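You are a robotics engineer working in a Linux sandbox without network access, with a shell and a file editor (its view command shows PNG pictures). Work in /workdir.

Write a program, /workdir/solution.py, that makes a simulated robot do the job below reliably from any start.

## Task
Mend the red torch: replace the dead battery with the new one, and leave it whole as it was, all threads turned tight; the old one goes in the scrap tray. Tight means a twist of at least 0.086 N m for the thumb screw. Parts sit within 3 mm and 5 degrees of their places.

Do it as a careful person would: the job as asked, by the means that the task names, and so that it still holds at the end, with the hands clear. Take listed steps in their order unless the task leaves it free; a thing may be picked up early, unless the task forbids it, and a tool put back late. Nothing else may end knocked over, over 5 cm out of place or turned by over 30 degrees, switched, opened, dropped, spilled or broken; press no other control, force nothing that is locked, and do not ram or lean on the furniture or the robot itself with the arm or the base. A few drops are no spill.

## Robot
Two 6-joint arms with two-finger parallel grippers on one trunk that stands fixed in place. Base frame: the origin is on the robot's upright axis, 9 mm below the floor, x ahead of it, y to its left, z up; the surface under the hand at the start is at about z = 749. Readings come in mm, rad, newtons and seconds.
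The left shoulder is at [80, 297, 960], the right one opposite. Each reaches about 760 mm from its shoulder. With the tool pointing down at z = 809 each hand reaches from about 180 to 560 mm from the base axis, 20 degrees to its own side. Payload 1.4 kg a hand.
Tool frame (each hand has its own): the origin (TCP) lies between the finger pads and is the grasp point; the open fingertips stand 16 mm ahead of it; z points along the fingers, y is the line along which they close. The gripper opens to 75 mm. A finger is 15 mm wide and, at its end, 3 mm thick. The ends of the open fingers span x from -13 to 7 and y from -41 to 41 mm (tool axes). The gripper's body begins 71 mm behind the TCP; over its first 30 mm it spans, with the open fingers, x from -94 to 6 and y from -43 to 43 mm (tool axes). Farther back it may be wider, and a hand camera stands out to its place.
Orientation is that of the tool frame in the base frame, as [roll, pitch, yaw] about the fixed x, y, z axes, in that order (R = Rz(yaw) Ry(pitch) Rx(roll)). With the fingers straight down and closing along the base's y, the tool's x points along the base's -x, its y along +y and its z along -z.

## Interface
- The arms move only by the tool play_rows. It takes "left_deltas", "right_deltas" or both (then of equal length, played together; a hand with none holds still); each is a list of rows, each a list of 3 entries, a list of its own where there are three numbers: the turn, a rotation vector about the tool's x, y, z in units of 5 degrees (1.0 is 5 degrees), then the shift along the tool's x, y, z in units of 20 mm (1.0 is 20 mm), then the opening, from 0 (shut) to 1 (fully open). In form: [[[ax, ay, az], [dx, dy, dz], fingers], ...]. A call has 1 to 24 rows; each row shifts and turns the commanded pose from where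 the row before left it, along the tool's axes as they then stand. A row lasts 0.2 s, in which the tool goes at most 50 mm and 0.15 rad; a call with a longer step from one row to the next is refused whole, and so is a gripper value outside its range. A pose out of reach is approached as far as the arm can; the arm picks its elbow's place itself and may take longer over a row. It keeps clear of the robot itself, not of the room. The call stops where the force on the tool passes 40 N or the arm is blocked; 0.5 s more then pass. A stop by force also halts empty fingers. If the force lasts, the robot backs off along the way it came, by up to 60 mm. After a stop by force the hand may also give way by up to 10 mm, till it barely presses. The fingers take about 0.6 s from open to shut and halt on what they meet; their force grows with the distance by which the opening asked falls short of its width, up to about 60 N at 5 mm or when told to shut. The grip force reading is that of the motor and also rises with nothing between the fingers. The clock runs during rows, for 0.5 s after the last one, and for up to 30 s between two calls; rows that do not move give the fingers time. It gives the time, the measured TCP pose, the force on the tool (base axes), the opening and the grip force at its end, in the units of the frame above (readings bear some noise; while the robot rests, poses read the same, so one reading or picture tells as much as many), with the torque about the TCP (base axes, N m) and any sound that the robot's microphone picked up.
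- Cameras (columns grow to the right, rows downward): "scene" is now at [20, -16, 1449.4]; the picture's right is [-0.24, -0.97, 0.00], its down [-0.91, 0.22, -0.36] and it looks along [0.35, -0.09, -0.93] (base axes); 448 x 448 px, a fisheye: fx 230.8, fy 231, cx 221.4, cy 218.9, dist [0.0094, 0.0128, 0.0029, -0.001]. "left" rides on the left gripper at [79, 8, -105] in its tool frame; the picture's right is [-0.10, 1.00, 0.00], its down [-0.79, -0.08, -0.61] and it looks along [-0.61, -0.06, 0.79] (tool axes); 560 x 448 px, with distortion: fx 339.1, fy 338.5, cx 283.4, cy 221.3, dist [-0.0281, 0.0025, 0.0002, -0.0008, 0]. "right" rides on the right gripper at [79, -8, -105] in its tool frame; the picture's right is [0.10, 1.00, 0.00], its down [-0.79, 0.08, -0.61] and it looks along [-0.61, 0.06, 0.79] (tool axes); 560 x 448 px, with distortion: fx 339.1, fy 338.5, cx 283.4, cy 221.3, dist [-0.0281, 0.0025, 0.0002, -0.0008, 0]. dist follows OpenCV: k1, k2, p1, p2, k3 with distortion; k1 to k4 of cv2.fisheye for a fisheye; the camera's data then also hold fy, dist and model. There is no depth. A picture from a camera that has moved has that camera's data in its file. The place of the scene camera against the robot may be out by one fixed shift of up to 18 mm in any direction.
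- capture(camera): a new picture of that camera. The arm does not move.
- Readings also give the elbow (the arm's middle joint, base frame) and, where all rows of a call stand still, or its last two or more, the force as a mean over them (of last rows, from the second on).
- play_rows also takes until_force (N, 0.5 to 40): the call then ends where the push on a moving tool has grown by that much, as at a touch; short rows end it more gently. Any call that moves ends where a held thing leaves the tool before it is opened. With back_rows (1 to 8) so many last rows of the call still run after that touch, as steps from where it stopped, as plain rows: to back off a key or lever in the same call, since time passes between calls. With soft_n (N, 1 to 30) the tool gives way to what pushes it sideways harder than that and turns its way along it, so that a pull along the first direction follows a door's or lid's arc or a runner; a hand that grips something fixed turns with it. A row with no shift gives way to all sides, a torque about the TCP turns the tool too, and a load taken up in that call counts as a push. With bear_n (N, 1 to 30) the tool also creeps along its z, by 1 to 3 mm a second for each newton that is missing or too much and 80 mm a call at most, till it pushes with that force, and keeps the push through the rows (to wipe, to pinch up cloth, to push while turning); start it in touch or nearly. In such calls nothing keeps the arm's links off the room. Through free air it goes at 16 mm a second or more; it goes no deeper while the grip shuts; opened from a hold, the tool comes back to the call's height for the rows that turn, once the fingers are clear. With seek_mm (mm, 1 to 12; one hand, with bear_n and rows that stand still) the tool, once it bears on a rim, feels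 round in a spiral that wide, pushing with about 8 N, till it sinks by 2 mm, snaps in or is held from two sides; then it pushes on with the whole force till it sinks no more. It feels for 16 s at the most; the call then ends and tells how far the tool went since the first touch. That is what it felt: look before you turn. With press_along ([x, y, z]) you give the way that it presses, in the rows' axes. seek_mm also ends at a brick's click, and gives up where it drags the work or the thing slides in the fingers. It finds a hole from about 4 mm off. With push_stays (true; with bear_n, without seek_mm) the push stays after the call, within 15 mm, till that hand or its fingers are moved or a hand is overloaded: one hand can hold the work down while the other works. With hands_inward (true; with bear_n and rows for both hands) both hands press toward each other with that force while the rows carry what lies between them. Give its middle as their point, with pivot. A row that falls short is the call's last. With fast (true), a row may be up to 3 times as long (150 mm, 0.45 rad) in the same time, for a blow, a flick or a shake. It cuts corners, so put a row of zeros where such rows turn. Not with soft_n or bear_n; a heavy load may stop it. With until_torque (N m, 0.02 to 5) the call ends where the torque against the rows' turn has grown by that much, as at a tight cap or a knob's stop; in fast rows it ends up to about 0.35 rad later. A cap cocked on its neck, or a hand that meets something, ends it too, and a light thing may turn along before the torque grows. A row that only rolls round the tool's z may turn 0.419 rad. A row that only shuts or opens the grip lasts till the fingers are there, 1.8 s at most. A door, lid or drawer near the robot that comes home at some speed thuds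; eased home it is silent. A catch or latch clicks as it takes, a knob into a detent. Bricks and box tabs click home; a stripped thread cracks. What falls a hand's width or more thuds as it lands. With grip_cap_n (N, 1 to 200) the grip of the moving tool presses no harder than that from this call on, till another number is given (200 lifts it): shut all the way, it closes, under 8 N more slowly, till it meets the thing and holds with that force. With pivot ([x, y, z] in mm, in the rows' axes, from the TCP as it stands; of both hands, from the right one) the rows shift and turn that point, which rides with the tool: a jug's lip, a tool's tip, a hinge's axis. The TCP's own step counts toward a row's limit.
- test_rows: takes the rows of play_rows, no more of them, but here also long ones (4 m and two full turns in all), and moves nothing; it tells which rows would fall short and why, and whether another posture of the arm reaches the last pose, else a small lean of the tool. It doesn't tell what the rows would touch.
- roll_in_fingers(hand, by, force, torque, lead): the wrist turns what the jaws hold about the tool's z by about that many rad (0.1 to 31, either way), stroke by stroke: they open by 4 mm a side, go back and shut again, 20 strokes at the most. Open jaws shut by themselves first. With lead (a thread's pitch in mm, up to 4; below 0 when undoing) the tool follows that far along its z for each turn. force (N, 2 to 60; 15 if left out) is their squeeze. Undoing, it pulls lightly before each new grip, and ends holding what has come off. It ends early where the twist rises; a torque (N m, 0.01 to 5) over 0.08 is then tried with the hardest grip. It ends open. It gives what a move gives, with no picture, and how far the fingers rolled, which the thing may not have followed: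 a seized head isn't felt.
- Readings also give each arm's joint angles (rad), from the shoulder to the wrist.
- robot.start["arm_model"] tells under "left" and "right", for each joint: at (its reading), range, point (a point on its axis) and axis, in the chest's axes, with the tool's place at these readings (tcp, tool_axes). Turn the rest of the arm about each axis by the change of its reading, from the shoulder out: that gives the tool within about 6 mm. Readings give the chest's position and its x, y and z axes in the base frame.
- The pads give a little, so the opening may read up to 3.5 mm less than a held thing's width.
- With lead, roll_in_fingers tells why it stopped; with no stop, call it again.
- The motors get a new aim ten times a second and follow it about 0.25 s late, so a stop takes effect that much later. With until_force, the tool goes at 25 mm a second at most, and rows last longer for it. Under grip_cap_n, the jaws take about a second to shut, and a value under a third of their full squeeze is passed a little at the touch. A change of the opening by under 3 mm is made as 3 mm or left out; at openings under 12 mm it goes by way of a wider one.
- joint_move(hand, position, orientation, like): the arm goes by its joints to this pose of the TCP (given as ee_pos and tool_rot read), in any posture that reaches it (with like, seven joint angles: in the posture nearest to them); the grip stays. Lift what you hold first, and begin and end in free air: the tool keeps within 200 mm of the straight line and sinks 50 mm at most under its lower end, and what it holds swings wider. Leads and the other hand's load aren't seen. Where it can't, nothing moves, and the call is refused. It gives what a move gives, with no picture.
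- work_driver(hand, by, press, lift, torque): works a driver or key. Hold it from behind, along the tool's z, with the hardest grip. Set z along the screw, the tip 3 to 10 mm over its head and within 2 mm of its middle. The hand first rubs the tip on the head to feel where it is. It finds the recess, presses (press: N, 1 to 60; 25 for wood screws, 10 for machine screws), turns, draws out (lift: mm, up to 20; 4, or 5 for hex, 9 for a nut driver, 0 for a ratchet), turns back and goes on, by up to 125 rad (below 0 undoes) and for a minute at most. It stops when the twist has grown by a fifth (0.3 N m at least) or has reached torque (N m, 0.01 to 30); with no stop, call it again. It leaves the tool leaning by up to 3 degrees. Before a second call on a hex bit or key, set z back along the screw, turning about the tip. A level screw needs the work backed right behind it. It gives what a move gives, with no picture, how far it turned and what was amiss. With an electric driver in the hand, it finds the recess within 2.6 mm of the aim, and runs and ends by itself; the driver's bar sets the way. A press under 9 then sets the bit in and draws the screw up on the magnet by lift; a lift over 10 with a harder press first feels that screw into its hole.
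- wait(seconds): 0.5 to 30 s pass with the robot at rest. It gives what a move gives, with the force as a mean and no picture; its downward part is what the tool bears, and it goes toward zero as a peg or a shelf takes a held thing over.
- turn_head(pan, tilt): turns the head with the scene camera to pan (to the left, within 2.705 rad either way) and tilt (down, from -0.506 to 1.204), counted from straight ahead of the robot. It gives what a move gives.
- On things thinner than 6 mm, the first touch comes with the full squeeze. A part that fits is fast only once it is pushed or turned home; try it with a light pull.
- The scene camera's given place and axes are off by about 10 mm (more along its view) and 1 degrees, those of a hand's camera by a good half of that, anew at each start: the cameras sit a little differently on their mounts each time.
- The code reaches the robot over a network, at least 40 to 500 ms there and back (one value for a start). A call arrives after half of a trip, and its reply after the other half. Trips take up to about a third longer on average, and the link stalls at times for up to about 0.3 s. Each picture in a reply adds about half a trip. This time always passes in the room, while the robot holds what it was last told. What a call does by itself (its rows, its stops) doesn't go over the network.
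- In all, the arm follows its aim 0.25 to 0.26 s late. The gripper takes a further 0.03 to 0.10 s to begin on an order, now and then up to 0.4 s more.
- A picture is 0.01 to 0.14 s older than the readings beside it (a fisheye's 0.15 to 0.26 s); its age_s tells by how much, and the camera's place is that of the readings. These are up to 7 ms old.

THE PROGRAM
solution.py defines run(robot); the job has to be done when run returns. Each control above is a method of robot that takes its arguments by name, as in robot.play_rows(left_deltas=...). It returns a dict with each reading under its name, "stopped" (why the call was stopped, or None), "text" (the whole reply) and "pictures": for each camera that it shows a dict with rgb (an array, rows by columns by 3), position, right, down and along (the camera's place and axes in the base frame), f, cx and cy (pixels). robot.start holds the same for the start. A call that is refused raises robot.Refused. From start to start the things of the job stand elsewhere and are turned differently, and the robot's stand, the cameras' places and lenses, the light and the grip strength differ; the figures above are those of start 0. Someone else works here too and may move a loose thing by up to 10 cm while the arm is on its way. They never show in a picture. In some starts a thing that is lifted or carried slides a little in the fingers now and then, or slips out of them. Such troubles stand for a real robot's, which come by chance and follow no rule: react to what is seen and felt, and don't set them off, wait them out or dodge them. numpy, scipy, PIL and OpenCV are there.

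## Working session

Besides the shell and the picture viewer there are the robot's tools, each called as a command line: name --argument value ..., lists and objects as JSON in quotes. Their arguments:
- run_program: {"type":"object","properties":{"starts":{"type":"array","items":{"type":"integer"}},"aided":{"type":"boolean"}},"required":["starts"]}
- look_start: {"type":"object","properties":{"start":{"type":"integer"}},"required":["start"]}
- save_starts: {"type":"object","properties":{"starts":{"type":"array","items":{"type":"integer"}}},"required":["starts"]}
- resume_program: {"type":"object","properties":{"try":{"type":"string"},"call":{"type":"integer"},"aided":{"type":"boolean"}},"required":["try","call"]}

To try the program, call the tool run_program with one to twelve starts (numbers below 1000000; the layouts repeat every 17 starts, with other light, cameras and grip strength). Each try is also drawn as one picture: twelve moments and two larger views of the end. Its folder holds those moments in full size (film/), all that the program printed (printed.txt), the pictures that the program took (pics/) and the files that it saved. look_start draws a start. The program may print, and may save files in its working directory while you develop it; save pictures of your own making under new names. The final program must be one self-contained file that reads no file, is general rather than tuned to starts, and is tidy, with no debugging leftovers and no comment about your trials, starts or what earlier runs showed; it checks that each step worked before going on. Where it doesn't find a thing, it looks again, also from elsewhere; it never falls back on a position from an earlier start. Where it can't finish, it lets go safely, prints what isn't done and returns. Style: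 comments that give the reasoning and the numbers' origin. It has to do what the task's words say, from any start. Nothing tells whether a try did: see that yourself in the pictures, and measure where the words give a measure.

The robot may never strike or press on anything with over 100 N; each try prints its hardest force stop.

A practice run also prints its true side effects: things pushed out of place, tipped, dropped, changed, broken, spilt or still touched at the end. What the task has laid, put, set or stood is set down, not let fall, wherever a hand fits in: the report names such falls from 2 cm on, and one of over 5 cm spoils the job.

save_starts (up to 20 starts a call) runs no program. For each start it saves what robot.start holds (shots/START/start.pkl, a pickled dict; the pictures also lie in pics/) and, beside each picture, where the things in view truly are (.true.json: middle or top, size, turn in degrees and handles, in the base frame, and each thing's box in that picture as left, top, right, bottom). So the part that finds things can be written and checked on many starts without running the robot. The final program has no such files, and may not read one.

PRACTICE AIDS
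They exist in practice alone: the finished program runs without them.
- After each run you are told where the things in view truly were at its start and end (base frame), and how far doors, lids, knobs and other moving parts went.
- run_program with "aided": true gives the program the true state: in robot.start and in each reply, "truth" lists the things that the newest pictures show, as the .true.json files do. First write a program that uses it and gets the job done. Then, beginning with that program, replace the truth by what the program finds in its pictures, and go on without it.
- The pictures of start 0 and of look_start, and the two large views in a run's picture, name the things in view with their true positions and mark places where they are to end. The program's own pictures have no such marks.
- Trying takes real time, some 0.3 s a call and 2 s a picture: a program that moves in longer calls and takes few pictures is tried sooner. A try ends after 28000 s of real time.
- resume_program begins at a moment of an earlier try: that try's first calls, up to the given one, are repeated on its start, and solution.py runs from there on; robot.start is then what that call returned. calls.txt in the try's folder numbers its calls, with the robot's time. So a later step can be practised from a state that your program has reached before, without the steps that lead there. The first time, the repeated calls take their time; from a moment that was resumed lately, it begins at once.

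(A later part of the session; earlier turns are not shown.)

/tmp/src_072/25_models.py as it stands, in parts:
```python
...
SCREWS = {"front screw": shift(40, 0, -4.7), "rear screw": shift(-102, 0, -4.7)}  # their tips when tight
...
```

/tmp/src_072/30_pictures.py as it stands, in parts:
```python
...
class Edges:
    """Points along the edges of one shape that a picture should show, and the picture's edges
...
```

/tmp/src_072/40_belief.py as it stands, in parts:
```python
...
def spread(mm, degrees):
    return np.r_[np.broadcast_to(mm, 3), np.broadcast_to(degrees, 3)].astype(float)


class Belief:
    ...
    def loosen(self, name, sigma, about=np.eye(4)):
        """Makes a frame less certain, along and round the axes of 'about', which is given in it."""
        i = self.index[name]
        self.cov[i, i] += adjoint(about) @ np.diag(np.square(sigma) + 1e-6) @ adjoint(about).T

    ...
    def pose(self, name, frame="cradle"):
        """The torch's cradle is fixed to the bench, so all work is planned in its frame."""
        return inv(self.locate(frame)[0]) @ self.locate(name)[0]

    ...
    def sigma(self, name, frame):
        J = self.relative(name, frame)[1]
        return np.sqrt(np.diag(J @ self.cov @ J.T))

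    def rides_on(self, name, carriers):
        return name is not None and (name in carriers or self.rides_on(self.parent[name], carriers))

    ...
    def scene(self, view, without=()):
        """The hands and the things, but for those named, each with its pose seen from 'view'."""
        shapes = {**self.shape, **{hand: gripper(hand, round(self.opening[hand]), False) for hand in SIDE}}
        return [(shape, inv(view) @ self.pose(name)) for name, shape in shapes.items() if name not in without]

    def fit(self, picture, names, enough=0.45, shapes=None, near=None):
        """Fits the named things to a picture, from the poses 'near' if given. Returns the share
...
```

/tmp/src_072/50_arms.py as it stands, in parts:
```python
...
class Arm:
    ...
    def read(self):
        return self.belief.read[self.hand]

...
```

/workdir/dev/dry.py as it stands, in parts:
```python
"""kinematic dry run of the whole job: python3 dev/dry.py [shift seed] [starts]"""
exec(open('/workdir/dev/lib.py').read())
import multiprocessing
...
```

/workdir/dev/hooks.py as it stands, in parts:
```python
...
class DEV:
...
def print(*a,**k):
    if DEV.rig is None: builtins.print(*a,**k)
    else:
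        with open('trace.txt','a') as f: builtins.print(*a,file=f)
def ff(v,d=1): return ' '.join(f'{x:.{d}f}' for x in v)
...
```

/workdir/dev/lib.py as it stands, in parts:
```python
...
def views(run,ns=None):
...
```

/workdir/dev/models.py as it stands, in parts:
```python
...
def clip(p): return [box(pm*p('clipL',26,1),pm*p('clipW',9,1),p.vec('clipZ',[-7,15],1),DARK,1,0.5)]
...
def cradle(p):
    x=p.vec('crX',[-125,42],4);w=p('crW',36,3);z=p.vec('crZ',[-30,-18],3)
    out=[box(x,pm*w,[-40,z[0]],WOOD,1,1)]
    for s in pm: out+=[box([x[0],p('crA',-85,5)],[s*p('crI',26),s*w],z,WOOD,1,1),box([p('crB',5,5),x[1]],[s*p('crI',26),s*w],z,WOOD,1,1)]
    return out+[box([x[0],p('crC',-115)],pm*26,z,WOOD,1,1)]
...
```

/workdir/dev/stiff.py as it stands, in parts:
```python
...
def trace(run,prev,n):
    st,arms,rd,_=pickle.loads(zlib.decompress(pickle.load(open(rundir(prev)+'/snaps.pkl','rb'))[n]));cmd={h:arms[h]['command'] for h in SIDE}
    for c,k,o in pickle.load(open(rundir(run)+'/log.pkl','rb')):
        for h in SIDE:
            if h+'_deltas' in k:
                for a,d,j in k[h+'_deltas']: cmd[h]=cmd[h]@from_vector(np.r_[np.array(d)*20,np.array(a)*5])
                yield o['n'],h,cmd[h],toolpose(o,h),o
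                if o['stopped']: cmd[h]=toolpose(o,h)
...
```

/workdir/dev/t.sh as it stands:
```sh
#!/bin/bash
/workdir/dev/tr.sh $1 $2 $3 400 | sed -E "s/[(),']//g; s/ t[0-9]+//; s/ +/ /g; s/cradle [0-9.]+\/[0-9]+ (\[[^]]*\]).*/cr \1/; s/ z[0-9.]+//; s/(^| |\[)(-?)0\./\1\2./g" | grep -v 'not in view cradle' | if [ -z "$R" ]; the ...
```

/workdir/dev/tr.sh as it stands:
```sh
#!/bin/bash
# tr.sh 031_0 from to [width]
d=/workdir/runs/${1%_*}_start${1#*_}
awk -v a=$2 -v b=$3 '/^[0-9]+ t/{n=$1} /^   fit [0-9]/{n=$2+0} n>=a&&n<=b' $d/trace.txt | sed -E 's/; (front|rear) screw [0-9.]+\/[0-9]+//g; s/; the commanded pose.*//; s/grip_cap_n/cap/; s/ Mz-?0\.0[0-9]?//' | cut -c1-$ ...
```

```bash
cd /workdir; grep SNAP runs/072_start109/trace.txt | tr '\n' ';'; echo; dev/t.sh 072_109 384 412 170
```

```text
== SNAP 23 1 torch, the tray and the new battery (51 s);== SNAP 102 2 front screw out (223 s);== SNAP 172 3 rear screw out (363 s);== SNAP 192 4 cover off (389 s);== SNAP 212 5 side lamp out (409 s);== SNAP 236 6 battery's keeper off (439 s);== SNAP 268 7 dead battery in the scrap tray (509 s);== SNAP 317 8 new battery (573 s);== SNAP 355 9 keeper on (622 s);== SNAP 380 10 side lamp back (660 s);== SNAP 408 trouble (708 s);== SNAP 440 11 cover back (748 s);== SNAP 477 trouble (960 s);== SNAP 522 12 handle's clip on (1173 s);== SNAP 547 13 front screw back (1203 s);== SNAP 570 14 rear screw back (1234 s);== SNAP 648 15 front screw (1419 s);== SNAP 711 16 rear screw (1585 s);== SNAP 725 17 torch in its cradle as it lay (1621 s);== SNAP 731 end (1626 s);
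 fit 384l .71 cr [-.9 .5 .1 .0 .0 .1]
 fit 384l .99 cover .99/349 [-.0 .5 -.4 -.2 -.0 -.1]
385 L4 tip[.6 -130.6 5.8] push[-.1 -.0 -.1] o75.0 g0 
386 L1 tip[.4 -130.0 6.1] push[.1 -.0 -.4] o75.0 g0 
387 L1 tip[.2 -129.9 5.4] push[.0 .0 -.1] o75.0 g0 
388 L1 tip[.1 -129.9 5.6] push[.1 .0 -.2] o75.0 g0 
389 L2 cap=30 tip[.1 -129.8 5.2] push[.0 .0 -.0] o55.7 g27 
390 L3 tip[1.0 -131.1 75.0] push[.1 .2 -.7] o55.7 g26 
391 L6 tip[4.9 4.2 80.8] push[-.4 -.4 .1] o55.7 g27 
 fit 392l .86 cr [.1 -1.0 -.1 -.1 -.0 .1]
 fit 392l .89 cover .89/308 [.4 -.0 .7 -.1 1.3 -.1]
393 L2 tip[6.3 -1.0 61.7] push[.0 .1 .2] o55.7 g27 
394 L1 tip[6.9 .5 64.2] push[.2 .0 -.8] o55.7 g27 
395 L1 tip[7.1 .8 64.0] push[.2 .0 -.7] o55.7 g27 
396 L1 tip[7.1 1.0 62.3] push[-.1 -.0 -.0] o55.7 g27 
 fit 397l .18 NO cr [-.8 1.2 .1 .1 .1 -.1]
 fit 397l .57 cr [-4.3 1.2 4.1 .5 -.6 .1]
 fit 397l .88 cover .88/305 [.0 -.0 .0 -.0 -.2 .0]
398 L1 tip[6.6 .4 60.6] push[.2 .1 -.0] o55.7 g26 
 > hover -.1 .1 16.2 .0 .1 .3
399 L3 tip[6.3 .3 53.6] push[-.1 -.1 -.1] o55.7 g27 
 > down 9.28
400 L2 tip[6.1 .4 48.9] push[-.3 -.1 .2] o55.7 g27 
 > down 4.6
401 L2 tip[5.9 .4 48.4] push[.2 -.1 -2.1] o55.7 g27 
 > down 4.03
402 L24 tip[4.7 -.7 47.6] push[.3 -.1 -.7] o55.7 g27 
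403 L2 tip[4.5 -1.6 46.7] push[.4 -.1 -1.5] o55.7 g28 
 > rubbed 2.35
404 L3 tip[4.5 -.8 46.5] push[.3 -.0 -3.8] o55.7 g27 
405 L1 tip[3.9 -1.0 47.3] push[.1 .0 -.2] o55.7 g27 
406 L2 tip[3.5 -1.1 46.6] push[.1 .0 .1] o69.7 g0 
407 L2 tip[1.1 -.4 91.5] push[-.1 -.1 .3] o69.7 g0 
 fit 408l .90 cr [.0 .8 .5 .1 .0 .0]
 fit 408l .96 cover .96/330 [-.4 -.0 .5 -.2 .1 .0]
 > off seat cover True -3.9 -.9 4.7 -.4 .3 .0
Trying to put the cover back: the cover isnt on its seat.
 > at lay_in
== SNAP 408 trouble 708 s
409 L2 tip[2.4 -1.0 92.5] push[.1 -.1 -.4] o74.8 g0 
410 L2 tip[3.3 -1.0 142.6] push[-.3 -.1 .2] o74.8 g0 
411 Ljoint_move tip[3.6 -.6 142.2] push[-.2 -.1 .3] o74.8 g0 
412 Rjoint_move tip[259.2 -412.3 223.1] push[-.1 -.1 .6] o74.6 g0 
 > slid 5.99
 > plan cover left 0 0 0 0 0 26 6 -0 -0
```

View /workdir/runs/072_start109/fit_0397.jpg

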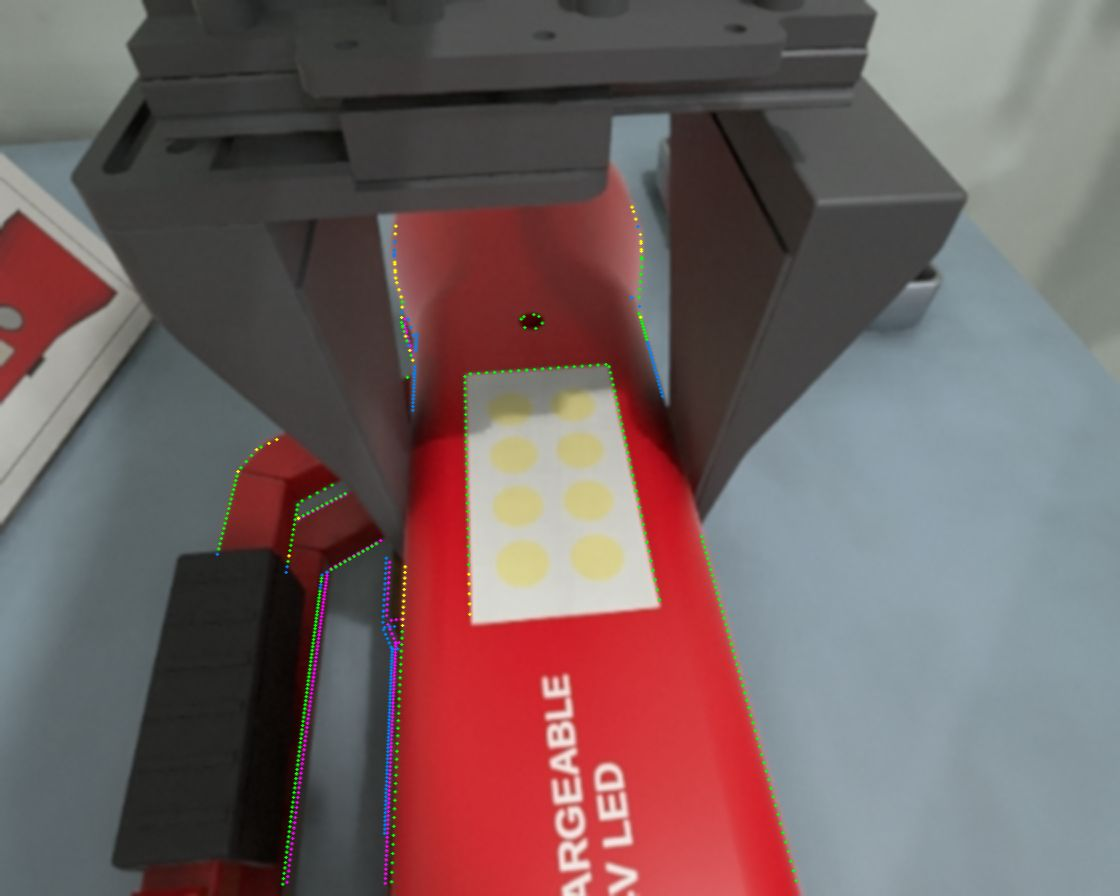

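```bash
cd /workdir; grep -h "fit 397\|fit 392" runs/072_start109/trace.txt; for d in runs/07[0-2]_*; do echo $d $(grep -c "NO z.* cradle" $d/trace.txt); done; grep -h -A1 "NO z[0-9.]* cradle" runs/07[0-2]_*/trace.txt | cut -c1-150 | head -70
```

```text
   fit 392l 0.86 z1.7 cradle 0.00/0 [0.1 -1.0 -0.1 -0.1 -0.0 0.1]; block 0.00/0; body 0.86/102
   fit 392l 0.89 z1.8 cover 0.89/308 [0.4 -0.0 0.7 -0.1 1.3 -0.1]
   fit 397l 0.18 NO z2.7 cradle 0.00/83 [-0.8 1.2 0.1 0.1 0.1 -0.1]; block 0.00/0; body 0.31/106
   fit 397l 0.57 z1.4 cradle 0.00/76 [-4.3 1.2 4.1 0.5 -0.6 0.1]; block 0.00/0; body 0.94/113
   fit 397l 0.88 z0.3 cover 0.88/305 [0.0 -0.0 0.0 -0.0 -0.2 0.0]
runs/070_start0 2
runs/070_start1 2
runs/070_start109 0
runs/070_start176 1
runs/070_start184 0
runs/070_start220 0
runs/070_start5 1
runs/070_start8 0
runs/070_start9 2
runs/071_start220 0
runs/072_start1 1
runs/072_start109 3
runs/072_start172 0
runs/072_start177 1
runs/072_start183 0
runs/072_start184 0
runs/072_start220 0
runs/072_start8 2
   fit 248r 0.35 NO z2.8 cradle 0.37/215 [1.6 -1.0 -0.3 -0.2 -0.1 -0.2]; block 0.76/39; body 0.13/71
   fit 248r 0.51 NO z1.3 cradle 0.63/216 [2.5 -1.9 0.6 -0.7 -0.0 -0.3]; block 0.84/39; body 0.11/72
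249 t404 R1  tip[-91.3 -5.5 61.9] r[176.1 -0.0 -49.6] push[0.2 0.6 0.0] Mz-0.05 o0.0 g46 
--
   fit 201l 0.33 NO z2.2 cradle 0.13/97 [1.5 -0.1 -1.4 0.1 0.1 0.1]; block 0.00/0; body 0.43/196
   fit 201l 0.34 NO z1.2 cradle 0.12/97 [1.8 -0.3 -1.8 0.6 0.1 0.3]; block 0.00/0; body 0.45/196
   fit 201l 0.97 z0.5 lamp 0.97/187 [0.1 -0.0 -0.2 0.0 -0.1 -0.0]
--
   fit 377l 0.37 NO z2.1 cradle 0.00/91 [-0.8 0.4 -0.1 0.0 0.1 -0.0]; block 0.00/0; body 0.66/111
   fit 377l 0.67 z1.7 cradle 0.01/56 [-5.4 -0.9 5.4 0.4 -0.2 0.3]; block 0.00/0; body 0.98/112
--
   fit 399l 0.25 NO z2.2 cradle 0.00/0 [-0.8 1.1 -0.2 0.1 0.1 0.0]; block 0.00/0; body 0.25/117
   fit 399l 0.71 z3.3 cradle 0.00/0 [7.4 8.0 -15.9 0.2 -0.9 0.4]; block 0.00/0; body 0.71/112
--
   fit 410l 0.33 NO z0.9 cradle 0.76/13 [-0.0 -0.4 -0.1 -0.0 -0.0 0.1]; block 0.00/0; body 0.28/106
   fit 410l 0.34 NO z0.9 cradle 0.00/16 [-3.3 0.4 2.5 0.1 0.3 -0.4]; block 0.00/0; body 0.39/87
   fit 410l 0.82 z0.8 cover 0.82/282 [0.2 -0.0 -0.1 -0.0 -0.4 0.0]
--
   fit 386l 0.36 NO z0.7 cradle 0.00/0 [-0.4 -0.0 -0.1 -0.0 0.0 -0.0]; block 0.00/0; body 0.36/103
   fit 386l 0.74 z0.9 cradle 0.00/18 [-4.0 2.8 2.3 0.1 0.0 0.3]; block 0.00/0; body 0.86/109
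--
   fit 397l 0.18 NO z2.7 cradle 0.00/83 [-0.8 1.2 0.1 0.1 0.1 -0.1]; block 0.00/0; body 0.31/106
   fit 397l 0.57 z1.4 cradle 0.00/76 [-4.3 1.2 4.1 0.5 -0.6 0.1]; block 0.00/0; body 0.94/113
--
   fit 428l 0.39 NO z1.7 cradle 0.53/86 [0.1 0.9 0.3 0.1 -0.0 -0.1]; block 0.00/0; body 0.29/104
   fit 428l 0.46 NO z0.9 cradle 0.61/89 [0.3 1.3 -0.0 0.5 0.2 0.3]; block 0.00/0; body 0.35/109
   fit 428l 0.87 z0.6 cover 0.87/267 [-0.1 -0.0 -0.1 -0.0 0.3 0.0]
--
   fit 363l 0.43 NO z2.7 cradle 0.47/171 [-0.0 -1.1 -0.4 -0.1 0.0 0.0]; block 0.00/0; body 0.35/76
   fit 363l 0.85 z2.0 cradle 0.91/176 [-4.6 -4.1 5.2 0.3 1.2 0.6]; block 0.00/0; body 0.72/77
--
   fit 391l 0.39 NO z4.0 cradle 0.00/85 [-1.0 1.7 0.1 0.1 0.1 -0.0]; block 0.00/0; body 0.67/114
   fit 391l 0.42 NO z0.9 cradle 0.00/81 [-3.9 1.1 3.4 0.3 -0.1 -0.0]; block 0.00/0; body 0.69/118
   fit 391l 0.86 z0.5 cover 0.86/302 [0.0 -0.0 -0.0 -0.1 0.0 0.0]
```

```bash
cd /workdir; dev/t.sh 072_109 440 522 150 | grep -v "^ fit"; ls dev; sed -n 1,60p dev/lib.py
```

```text
 > off seat cover True -.8 .1 .3 -.2 .0 -.3
== SNAP 440 11 cover back 748 s
441 L4 tip[-32.4 61.9 92.3] push[-.2 -.2 .6] o49.7 g0 
 > clip .96 -1
 > plan clip left 0 0 0 0 0 30 -30 62 -0
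443 L2 tip[-28.4 61.4 90.0] push[-.3 .0 -.1] o30.4 g0 
445 L2 tip[-29.5 62.7 59.9] push[-.2 -.1 .6] o27.3 g0 
447 L2 tip[-30.5 60.7 42.7] push[.3 .1 .2] o27.3 g0 
448 L1 tip[-29.7 62.3 43.0] push[.0 .1 .2] o27.3 g0 
449 L2 cap=30 tip[-28.7 62.3 45.8] push[-.0 .2 -1.0] o17.6 g26 
 > hold 15 -32.9 -22.2 77.1 -121.9 -4.2 2.3
450 R22 tip[-30.5 -69.5 133.9] push[-.3 1.7 -.9] o0.0 g44 
452 R4 tip[-32.7 -9.3 79.5] push[-.6 -1.6 1.2] o0.0 g44 
454 R9 tip[-33.5 -13.0 63.0] push[.6 1.0 -11.8] o0.0 g44 
455 L3 tip[-30.2 63.5 45.1] push[-.8 .1 -.1] o17.6 g27 
456 L4 tip[-30.1 61.7 42.2] push[-.6 .0 -2.5] o17.6 g26 
457 L4 tip[-30.8 63.4 43.9] push[-.5 -.1 .3] o17.6 g26 
458 L6 tip[-21.6 62.8 46.6] push[-.0 .0 -.7] o17.6 g26 
459 L4 tip[-21.0 61.6 44.4] push[-.2 .0 -3.4] o17.6 g26 
460 L4 tip[-19.5 62.0 47.4] push[.2 -.1 -1.2] o17.6 g26 
461 L4 tip[-21.2 63.5 44.2] push[-.9 -.3 -4.0] o17.6 g27 
462 L2 tip[-20.3 63.9 44.6] push[-.2 -.1 -.0] o17.6 g26 
463 L2 tip[-19.3 63.8 47.0] push[-.1 -.0 -1.0] o31.5 g0 
464 L2 tip[-28.1 62.9 71.4] push[.2 .1 -.4] o31.5 g0 
465 L2 tip[-27.8 62.7 74.0] push[.2 .0 -1.3] o5.9 g0 
467 L1 tip[-28.2 60.7 65.1] push[-.1 -.0 -.1] o5.9 g0 
468 L1 tip[-29.1 61.9 64.4] push[-.1 -.1 .2] o5.9 g0 
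469 L7 tip[-31.5 60.6 53.0] push[.2 -.0 -6.0] o5.9 g0 
470 L4 tip[-31.8 62.1 52.1] push[-.1 -.2 -9.5] o5.9 g0 
471 L4 tip[-31.5 60.8 51.0] push[-.0 -.2 -13.2] o5.9 g0 
472 L4 tip[-32.0 61.6 50.2] push[-.1 -.2 -16.8] o5.9 g0 
473 L4 tip[-31.8 61.0 49.2] push[.0 -.2 -21.6] o5.9 g0 
474 L4 tip[-32.4 61.6 48.0] push[-.1 -.3 -26.1] o5.9 g0 
475 L8 tip[-31.5 61.0 61.9] push[-.1 -.3 .7] o5.9 g0 
476 R4 tip[-31.3 -5.9 81.3] push[-.7 -4.1 1.3] o0.0 g44 
477 R4 tip[-27.0 -65.1 136.4] push[-.3 -4.7 2.6] o0.0 g44 
Trying to snap the handles clip on: the clip doesnt snap on.
 > at fit_clip
== SNAP 477 trouble 960 s
478 L2 tip[-31.6 60.4 62.1] push[-.1 -.0 .5] o13.9 g0 
479 L2 tip[-32.2 59.5 113.1] push[-.0 -.1 -.3] o13.9 g0 
480 Ljoint_move tip[-32.5 60.3 112.4] push[-.1 -.1 .1] o13.9 g0 
481 Rjoint_move tip[-26.5 -65.0 136.1] push[-.3 -3.7 2.0] o0.0 g44 
 > slid 6.63
482 R22 tip[261.6 -414.2 222.9] push[-.1 -.2 1.0] o74.8 g0 
483 L2 tip[-28.6 62.6 93.7] push[.1 .2 -.4] o49.9 g0 
 > clip .99 9
 > plan clip left 0 0 0 0 0 28 -30 62 0
485 L3 tip[-20.7 62.7 87.9] push[-.2 .1 .3] o30.4 g0 
487 L2 tip[-20.0 62.6 62.3] push[.1 -.1 -.7] o27.5 g0 
489 L2 tip[-20.2 62.5 42.9] push[.2 .1 .2] o27.5 g0 
490 L2 cap=30 tip[-22.0 61.9 40.7] push[.0 -.0 1.1] o17.6 g27 
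 > hold 15 -32.1 -21.0 77.2 -121.9 -4.1 2.3
491 R23 tip[-26.6 -65.1 134.6] push[-.6 -4.4 2.2] o0.0 g44 
493 R4 tip[-32.6 -6.5 82.8] push[-.4 -1.2 1.1] o0.0 g44 
495 R1 tip[-33.2 -6.1 77.5] push[-.0 -1.1 .9] o0.0 g44 
496 R8 tip[-34.2 -13.8 63.2] push[.9 4.3 -13.7] o0.0 g44 
497 L7 tip[-31.6 63.8 41.8] push[-.6 -.1 -1.0] o17.6 g27 
498 L4 tip[-30.2 63.9 40.4] push[-.9 -.1 -3.9] o17.6 g26 
499 L4 tip[-32.2 63.7 43.0] push[-.6 -.2 -1.5] o17.6 g27 
500 L6 tip[-29.1 61.8 40.5] push[.5 -.0 -.6] o17.6 g26 
501 L4 tip[-29.1 61.3 38.7] push[.4 -.0 -3.4] o17.6 g26 
502 L4 tip[-28.9 61.4 41.3] push[.8 -.2 -1.0] Mz-0.14 o17.6 g26 
503 L4 tip[-30.5 63.4 39.5] push[-.3 -.4 -4.5] o17.6 g27 
504 L2 tip[-30.6 63.3 41.8] push[-.0 -.1 -.8] o17.6 g26 
505 L2 tip[-31.1 63.5 41.7] push[.1 -.1 -.8] o31.7 g0 
506 L2 tip[-29.7 62.5 67.6] push[-.1 -.2 1.1] o31.7 g0 
507 L2 tip[-29.5 62.8 68.5] push[-.0 .0 .3] o5.3 g0 
509 L1 tip[-30.3 64.0 63.0] push[-.2 -.2 .7] o5.3 g0 
510 L1 tip[-30.4 61.4 64.8] push[-.1 .0 -.0] o5.3 g0 
511 L1 tip[-29.5 63.2 65.2] push[-.1 -.1 -.2] o5.3 g0 
512 L1 tip[-29.1 62.1 64.7] push[-.1 .0 -.1] o5.3 g0 
513 L7 tip[-30.7 62.0 52.5] push[.3 .0 -6.2] o5.3 g0 
514 L4 tip[-30.7 61.8 51.7] push[.0 -.1 -9.6] o5.3 g0 
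515 L4 tip[-30.8 62.2 49.5] push[.1 -.2 -12.9] o5.3 g0 {heard: snap}
516 L4 tip[-30.3 62.0 62.6] push[.1 .0 -.1] o5.3 g0 
517 R4 tip[-31.5 -8.3 85.4] push[.5 4.6 -2.8] o0.0 g44 
518 R4 tip[-27.5 -67.7 139.4] push[.7 4.2 -2.4] o0.0 g44 
519 R22 tip[262.2 -414.4 221.9] push[-.2 -.2 1.7] o74.8 g0 
520 L1 tip[-31.4 60.5 78.9] push[.1 .1 -.5] o5.3 g0 
521 L2 tip[-28.6 60.8 92.8] push[-.1 -.1 .1] o49.9 g0 
 > clip .95 -2
== SNAP 522 12 handles clip on 1173 s
 > front screw left 15 -89.94 110.06
G.pkl
ba.py
ba2.py
build.py
cal.py
cal2.py
cal3.py
clip.py
cmdchk.py
creep.py
det.py
dry.py
ed.py
f0.py
fallen.py
fit_block.py
fit_grip.py
fit_holes.py
fit_in.py
fit_torch.py
fit_tray.py
gather.py
grid.py
grip.json
hand.py
hand2.py
hooks.py
in.json
ins.py
kin0.py
kin1.py
kin2.py
lag.py
lib.py
lib0.py
lib1.py
list.py
m.png
m2.png
m_left0.png
m_left1.png
m_right0.png
m_right1.png
m_scene0.png
m_scene1.png
models.py
mont.py
msg.py
ortho.py
ov0.py
park.py
pics.py
q.py
reach.py
replay.py
scr.py
sm.sh
stiff.py
t.py
t.sh
torch.json
tr.sh
tw.py
txt.py
votes.pkl
x.py
x0.py
x_all.py
x_cal.py
x_open.py
"""development: the program's own code, and the pictures of a run with the belief at that time"""
import sys,glob,json,pickle,zlib,cv2,numpy as np
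for f in sorted(glob.glob('/workdir/src/*.py')): exec(compile(open(f).read(),f,'exec'))
exec(open('/workdir/dev/hooks.py').read());DEV.draw=False;DEV.out='/tmp'
def rundir(run):
    r,_,s=run.partition('_');return sorted(glob.glob(f'/workdir/runs/{r}_start{s or "*"}'))[0]
class V: pass
def views(run,ns=None):
    out=[];d0=rundir(run);L=[(k,o) for n,k,o in pickle.load(open(d0+'/log.pkl','rb')) if n=='capture']
    files={}
    if not os.path.exists(d0+'/keys.pkl'):
        for f in glob.glob(d0+'/pics/*.png'): files[cv2.imread(f)[200,200:208,::-1].tobytes()]=f
        try: pickle.dump(files,open(d0+'/keys.pkl','wb'))
        except Exception: pass
    else: files=pickle.load(open(d0+'/keys.pkl','rb'))
    for k,o in L:
        if ns is None or o['n'] in ns:
            v=V();v.h=k['camera'];d=dict(o['pictures'][v.h]);d['rgb']=cv2.imread(files[d['key']])[...,::-1]
            v.pic=Picture(d,v.h);v.raw=d['rgb'];v.i=o['n'];v.run=run;v.truth=o.get('truth')
            v.b=Belief();dev_restore(v.b,zlib.decompress(o['belief']));out.append(v)
    return out
def truth(s):
    T={}
    for c in ('scene','left','right'):
        for t in json.load(open(f'/workdir/shots/{s}/pics/000_{c}.true.json'))['things']:
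            if 'centre' in t: T[t['name']]=t
    return T
def torchframe(s):
    t=truth(s)['case cover'];return shift(*t['centre'][:2],t['foot_top_z'][0])@turn('z',t['yaw'])@shift(0,-14.5,-40)
BAT=[(267,1,-66),(221,39,-113),(196,71,39),(97,123,-6),(213,32,98),(248,114,179),(163,147,-16),(222,-7,-36),(-1,133,39),(248,20,131),(232,173,-61),(173,90,110),(218,79,148),(220,128,46),(254,42,-172),(223,-13,-17),(144,142,159)]
def fake(s):
    r=V();r.start=pickle.load(open(f'/workdir/shots/{s}/start.pkl','rb'));rig=Rig(r);b=rig.belief;T=torchframe(s);s0=[k for k in (s,s%17,170+s%17,204+s%17) if 'scrap tray' in truth(k)][0];t=truth(s0)['scrap tray'];T0=torchframe(s0)
    add(b,'cradle',CRADLE,T,LYING,None);add(b,'body',BODY,shift(0,0,SPLIT),LYING)
    for n in ('cover','lamp','keeper','dead battery'): add(b,n,PARTS[n].shape,PARTS[n].seat,LYING,'body')
    add(b,'clip',CLIP,CLIP_SEAT,LYING,'cover')
    for n in SCREWS: add(b,n,SCREW,SCREWS[n],LYING,'cover')
    add(b,'block',BLOCK,shift(-209.5,95,0),LYING)
    add(b,'tray',TRAY,inv(T0)@shift(*t['centre'][:2],T0[2,3])@turn('z',t['yaw']),LYING)
    add(b,'new battery',BATTERY,shift(*BAT[s%17][:2])@turn('z',BAT[s%17][2]),LYING)
    x,y,_=np.moveaxis(rig.bench.grid,-1,0);rig.bench.votes=pickle.load(open('/workdir/dev/votes.pkl','rb'))[s%17];rig.bench.find_leaflets()
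    for n in ('tray','new battery'): m=norm(rig.bench.grid-b.pose(n)[:3,3])<norm(b.shape[n].points).max()+25;rig.bench.votes[m]=np.maximum(rig.bench.votes[m],0)
    return rig
def loadsnap(run,n):
    d=rundir(run);r=V();blob=pickle.load(open(d+'/snaps.pkl','rb'))[n];r.start=pickle.loads(zlib.decompress(blob))[2];rig=Rig(r);dev_resume(rig,(n,base64.b64encode(blob)));return rig
```

```bash
cd /workdir; cat > dev/loose.py <<'E'
exec(open('/workdir/dev/lib.py').read())
import re
DEV.verbose=False
for d in sorted(glob.glob('/workdir/runs/0[67]*')):
    if not os.path.exists(d+'/trace.txt') or not os.path.exists(d+'/log.pkl'): continue
    t=open(d+'/trace.txt').read()
    ns=[int(a) for a in re.findall(r'fit (\d+)[lr] [\d.]+ NO z[\d.]+ cradle.*\n +fit \1[lr] [\d.]+ z[\d.]+ cradle',t)]
    if not ns: continue
    run=os.path.basename(d).replace('start','')
    try: V_=views(run,ns)
    except Exception as e: print(run,'x');continue
    for v in V_:
        b=v.b;names=["cradle","block"]+[n for n in ("body","cover","clip",*SCREWS) if b.rides_on(n,["body"])]
        held=[n for n in b.shape if b.parent[n]==v.h]
        T0=b.pose(v.h);b.loosen(v.h,spread(6,1));s=b.fit(v.pic,names,0.55)
        print(run,v.i,v.h[0],held,round(s,2),'moved',ff((b.pose(v.h)-T0)[:3,3]),'sig',ff(b.sigma(v.h,'cradle')[:3]),'|',ff(b.sigma('cradle',v.h)[:3]),'at',ff(T0[:3,3],0))
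E
OMP_NUM_THREADS=1 python3 dev/loose.py
```

```text
063_1 389 l ['cover'] 0.88 moved 3.1 -1.0 -2.5 sig 1.7 1.3 2.4 | 1.3 0.9 2.4 at 2 -0 94
063_14 184 l [] 0.57 moved -2.2 2.6 1.3 sig 0.7 0.5 0.4 | 0.4 0.3 0.4 at 4 3 83
064_104 344 r [] 0.93 moved 1.9 -2.2 1.0 sig 2.0 2.5 5.8 | 4.7 3.6 3.9 at 173 51 47
064_104 350 r [] 0.96 moved 2.1 -2.1 0.8 sig 2.2 2.6 5.7 | 4.8 3.6 3.4 at 172 51 45
064_107 182 l [] 0.81 moved -0.1 3.4 0.2 sig 0.6 0.5 0.3 | 0.3 0.2 0.3 at 8 1 83
064_117 452 l ['cover'] 0.75 moved 4.0 -1.6 -1.3 sig 1.6 1.3 2.3 | 1.7 0.9 2.2 at 12 -2 96
064_118 260 l [] 0.68 moved 4.1 9.0 -9.1 sig 1.5 1.3 1.3 | 1.0 0.9 1.7 at 19 -151 84
064_118 407 l ['cover'] 0.6 moved -1.8 -1.1 3.0 sig 2.0 1.5 2.7 | 1.5 1.2 2.7 at -2 -2 96
068_106 422 l ['cover'] 0.86 moved 5.5 0.4 -7.3 sig 1.1 1.0 1.6 | 1.2 0.4 1.6 at -2 1 80
068_107 394 l ['cover'] 0.75 moved 3.0 -2.2 -2.4 sig 1.9 1.4 2.6 | 1.5 0.9 2.6 at 2 2 99
068_111 258 r [] 0.89 moved -4.9 1.2 1.2 sig 1.6 2.1 3.2 | 2.5 1.0 0.7 at 247 15 50
068_180 271 l [] 0.78 moved -0.1 -2.1 -1.7 sig 2.3 3.0 3.6 | 2.9 2.3 3.5 at 232 10 76
070_176 377 l ['cover'] 0.67 moved 5.6 1.3 -5.4 sig 1.3 0.9 2.1 | 1.4 0.7 2.2 at 7 -0 81
070_5 399 l ['cover'] 0.71 moved -5.6 -7.7 16.0 sig 2.4 1.5 3.3 | 2.0 1.2 3.4 at 3 3 97
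072_1 386 l ['cover'] 0.74 moved 3.9 -2.6 -2.3 sig 1.8 1.3 2.4 | 1.4 0.9 2.4 at 4 0 95
072_109 397 l ['cover'] 0.57 moved 5.1 -0.6 -4.2 sig 1.2 1.0 2.2 | 1.3 0.8 2.3 at 7 1 78
072_177 363 l [] 0.85 moved 2.1 4.4 -4.4 sig 1.2 1.1 1.2 | 1.3 0.7 1.5 at -1 -130 63
```

```bash
cd /workdir; python3 - <<'E'
import glob,re,os,numpy as np
for d in sorted(glob.glob('runs/0[67]*')):
    if not os.path.exists(d+'/trace.txt'): continue
    t=open(d+'/trace.txt').read()
    a=[(int(n),float(s),int(c)) for n,s,c in re.findall(r'fit (\d+)[lr] .*?block ([\d.]+)/(\d+)',t) if int(c)>40]
    e=[(s,c) for n,s,c in a if n<25]
    if e: print(d[5:].replace('start',''),'early',' '.join(f'{s}/{c}' for s,c in e),'| min',min(s for n,s,c in a if c>100) if any(c>100 for n,s,c in a) else '')
E
python3 -m pyflakes --version; python3 -m flake8 --version; python3 -m pylint --version; python3 -m pycodestyle --version
```

```text
063_0 early 1.0/89 0.94/63 0.98/56 0.97/57 0.98/89 | min 0.92
063_1 early 0.99/101 0.99/51 0.97/61 0.98/68 0.97/83 | min 0.9
063_10 early 0.96/118 1.0/43 | min 0.87
063_11 early 1.0/76 0.94/76 0.94/68 0.98/65 1.0/76 | min 0.77
063_13 early 1.0/80 0.95/81 0.94/70 0.96/112 1.0/104 | min 0.9
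063_14 early 1.0/98 0.92/86 0.91/69 0.98/97 1.0/101 | min 0.9
063_15 early 0.98/57 0.95/91 0.9/71 0.95/97 1.0/108 | min 0.91
063_3 early 0.96/92 0.95/83 0.95/61 0.96/81 0.96/97 | min 0.91
064_104 early 1.0/68 1.0/49 0.96/86 1.0/66 1.0/116 1.0/106 | min 0.92
064_106 early 1.0/100 1.0/47 0.88/67 0.98/62 0.98/95 | min 0.96
064_107 early 1.0/98 0.95/87 0.91/68 0.98/107 1.0/103 | min 0.79
064_109 early 1.0/101 0.92/85 0.92/69 0.93/105 0.99/108 | min 0.93
064_110 early 1.0/46 0.91/73 0.98/70 1.0/112 | min 0.92
064_111 early 0.99/106 0.97/67 0.99/101 | min 0.93
064_114 early 1.0/72 0.96/83 0.94/67 0.97/105 1.0/102 | min 0.87
064_117 early 0.92/62 0.94/87 0.92/65 0.96/91 1.0/112 | min 0.0
064_118 early 1.0/99 0.94/86 0.96/66 1.0/95 1.0/107 | min 0.95
068_104 early 1.0/69 1.0/49 0.99/86 0.99/66 0.99/117 1.0/105 | min 0.92
068_106 early 1.0/100 1.0/47 0.91/67 0.99/66 1.0/94 | min 0.92
068_107 early 1.0/98 0.96/87 0.91/68 0.98/109 0.99/103 | min 0.95
068_109 early 1.0/101 0.94/84 0.94/71 0.93/106 0.99/108 | min 0.89
068_111 early 0.99/106 0.97/68 1.0/101 | min 0.94
068_118 early 1.0/99 0.94/86 0.95/66 0.99/96 1.0/107 | min 0.96
068_170 early 1.0/103 0.99/55 0.92/71 0.95/75 1.0/100 | min 0.93
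068_180 early 1.0/60 0.93/74 0.93/63 0.96/72 0.98/99 | min 0.97
068_220 early 0.99/110 0.9/46 | min 0.94
070_0 early 1.0/88 0.98/59 0.95/56 0.96/58 0.99/89 | min 0.96
070_1 early 0.99/101 1.0/49 0.95/60 1.0/69 0.96/83 | min 0.94
070_109 early 1.0/101 0.95/81 0.93/72 0.93/105 0.99/108 | min 0.93
070_176 early 0.99/105 1.0/47 0.92/60 0.97/70 0.99/102 | min 0.92
070_184 early 1.0/105 0.97/83 0.96/69 0.97/93 0.99/104 | min 0.97
070_220 early 0.99/110 0.87/46 | min 0.95
070_5 early 1.0/63 0.94/70 0.91/65 0.99/71 0.98/99 | min 0.95
070_8 early 1.0/100 1.0/46 0.94/63 0.93/69 1.0/104 | min 0.95
070_9 early 0.97/71 0.98/51 1.0/46 1.0/100 | min 0.89
072_1 early 0.99/101 0.99/48 0.95/60 0.97/65 0.96/83 | min 0.87
072_109 early 1.0/101 0.92/85 0.93/72 0.93/106 0.99/108 | min 0.93
072_172 early 0.94/68 0.98/53 0.95/87 0.94/67 0.96/117 0.98/106 | min 0.91
072_177 early 0.99/86 0.97/86 0.95/72 0.98/107 1.0/106 | min 0.88
072_183 early 0.96/89 0.94/85 0.92/69 0.98/110 1.0/108 | min 0.9
072_184 early 1.0/105 0.97/83 0.96/69 1.0/93 1.0/103 | min 0.88
072_220 early 0.99/110 0.9/46 | min 0.89
072_8 early 1.0/100 1.0/47 0.93/61 0.98/66 1.0/105 | min 0.96
python3.13: No module named pyflakes
python3.13: No module named flake8
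python3.13: No module named pylint
python3.13: No module named pycodestyle
```

```bash
cd /workdir; for d in runs/068_* runs/07[0-2]_*; do echo $(basename $d) $(awk '/SNAP [0-9]+ 10 /{p=1} p&&/> (down|rubbed|off seat cover)/{sub(/ *> /,"");sub(/off seat cover True/,"off");printf "%s; ",$0} /SNAP [0-9]+ 11 /{p=0}' $d/trace.txt); done; cat > /tmp/v.py <<'E'
exec(open('/workdir/dev/lib.py').read())
DEV.verbose=False
ims=[]
for run,n in (('072_109',397),('070_176',377),('072_1',386)):
    v=views(run,[n])[0];b=v.b;s=4
    im=cv2.resize(np.clip(255*(v.raw[...,::-1]/255.)**.5,0,255).astype(np.uint8),None,fx=s,fy=s,interpolation=cv2.INTER_CUBIC)
    view=b.pose(v.pic.camera)
    for name,c in (('body',(0,255,0)),('cradle',(255,255,0))):
        E=Edges(v.pic,b.shape[name],b.pose(name,v.pic.camera),b.scene(view),6)
        for a in (E.pixels+.5)*s-.5: cv2.circle(im,tuple(np.rint(a*16).astype(int)),20,c,-1,cv2.LINE_AA,4)
    ims.append(im[::-1,::-1][800:1792,420:900])
cv2.imwrite('/tmp/v.jpg',np.hstack(ims))
E
python3 /tmp/v.py
```

```text
068_start104 down 6.8; down 3.81; down 0.06; off -0.9 -0.4 1.0 -0.6 0.0 0.1;
068_start106 down 8.8; down 4.91; down -1.16; off 0.0 0.1 -0.3 -0.8 -0.2 0.0;
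068_start107 down 11.27; rubbed 9.12; down 6.62; down 0.99; off -0.8 -0.1 0.1 -0.2 -0.2 -0.5;
068_start109
068_start111 down 6.67; down 1.93; down 0.61; off -1.7 0.0 0.7 -0.2 0.3 -0.0;
068_start118 down 8.12; down 5.22; down 4.22; rubbed 3.36; off -3.5 -0.1 3.9 -2.3 -0.1 0.4; down 13.02; rubbed 9.9; down 7.23; rubbed 5.24; down 3.58; rubbed 2.76; off -0.5 -0.3 -0.0 0.1 -0.3 -0.2;
068_start170 down 8.08; down 4.88; down 4.18; rubbed 0.49; off 0.5 -0.3 -0.6 -0.1 -0.3 -0.2;
068_start180 down 7.87; down 4.92; down 4.14; rubbed 0.26; off 0.0 -0.2 -0.4 -0.1 -0.2 -0.1;
068_start220
070_start0 down 7.16; down 2.8; down 0.61; off 0.0 -0.4 0.1 -0.3 -0.1 -0.1;
070_start1
070_start109 down 9.37; down 5.87; down 0.81; off -1.3 0.0 0.5 0.0 0.0 -0.4;
070_start176 down 7.98; down 4.89; down 2.44; rubbed -0.17; off -0.8 0.0 0.0 0.1 -0.1 -0.4;
070_start184 down 7.92; down 4.43; down 3.63; rubbed 0.02; off -0.2 -0.0 0.3 -0.0 0.1 -0.0;
070_start220
070_start5 down 14.9; rubbed 12.52; down 8.48; down 4.58; down 4.07; rubbed 4.02; off -2.4 -0.2 3.9 -2.9 0.3 0.5; down 7.72; down 5.31; down 4.03; rubbed 0.92; off -0.2 -0.9 0.3 -0.6 -0.1 0.2;
070_start8
070_start9 down 7.94; down 3.97; down 0.32; off -1.4 0.1 0.5 -0.3 0.1 -0.4;
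071_start220
072_start1 down 9.26; down 4.81; down 4.3; rubbed 3.31; off -0.4 0.1 0.5 0.2 -0.1 0.2;
072_start109 down 9.28; down 4.6; down 4.03; rubbed 2.35; off -3.9 -0.9 4.7 -0.4 0.3 0.0; down 7.69; down 3.34; down 1.0; off -0.8 0.1 0.3 -0.2 0.0 -0.3;
072_start172 down 6.28; down 6.97; down 4.0; rubbed -0.05; off -0.9 0.3 0.2 -0.3 -0.0 -0.3;
072_start177 down 8.66; down 5.26; down 4.35; rubbed 0.99; off -1.0 -0.1 0.4 -0.3 0.1 -0.1;
072_start183 down 7.29; down 2.68; down 0.75; off -0.3 0.5 0.2 -0.3 0.1 0.0;
072_start184 down 8.47; down 4.88; down 1.37; off -1.0 -0.2 0.4 -0.2 0.2 -0.2;
072_start220 down 6.46; down 3.17; down 2.98; rubbed 0.34; off -0.6 -0.3 1.1 -0.3 -0.2 -0.1;
072_start8 down 6.0; down 3.51; down 0.59; off -1.0 0.6 -0.1 -0.2 -0.2 -0.1;
```

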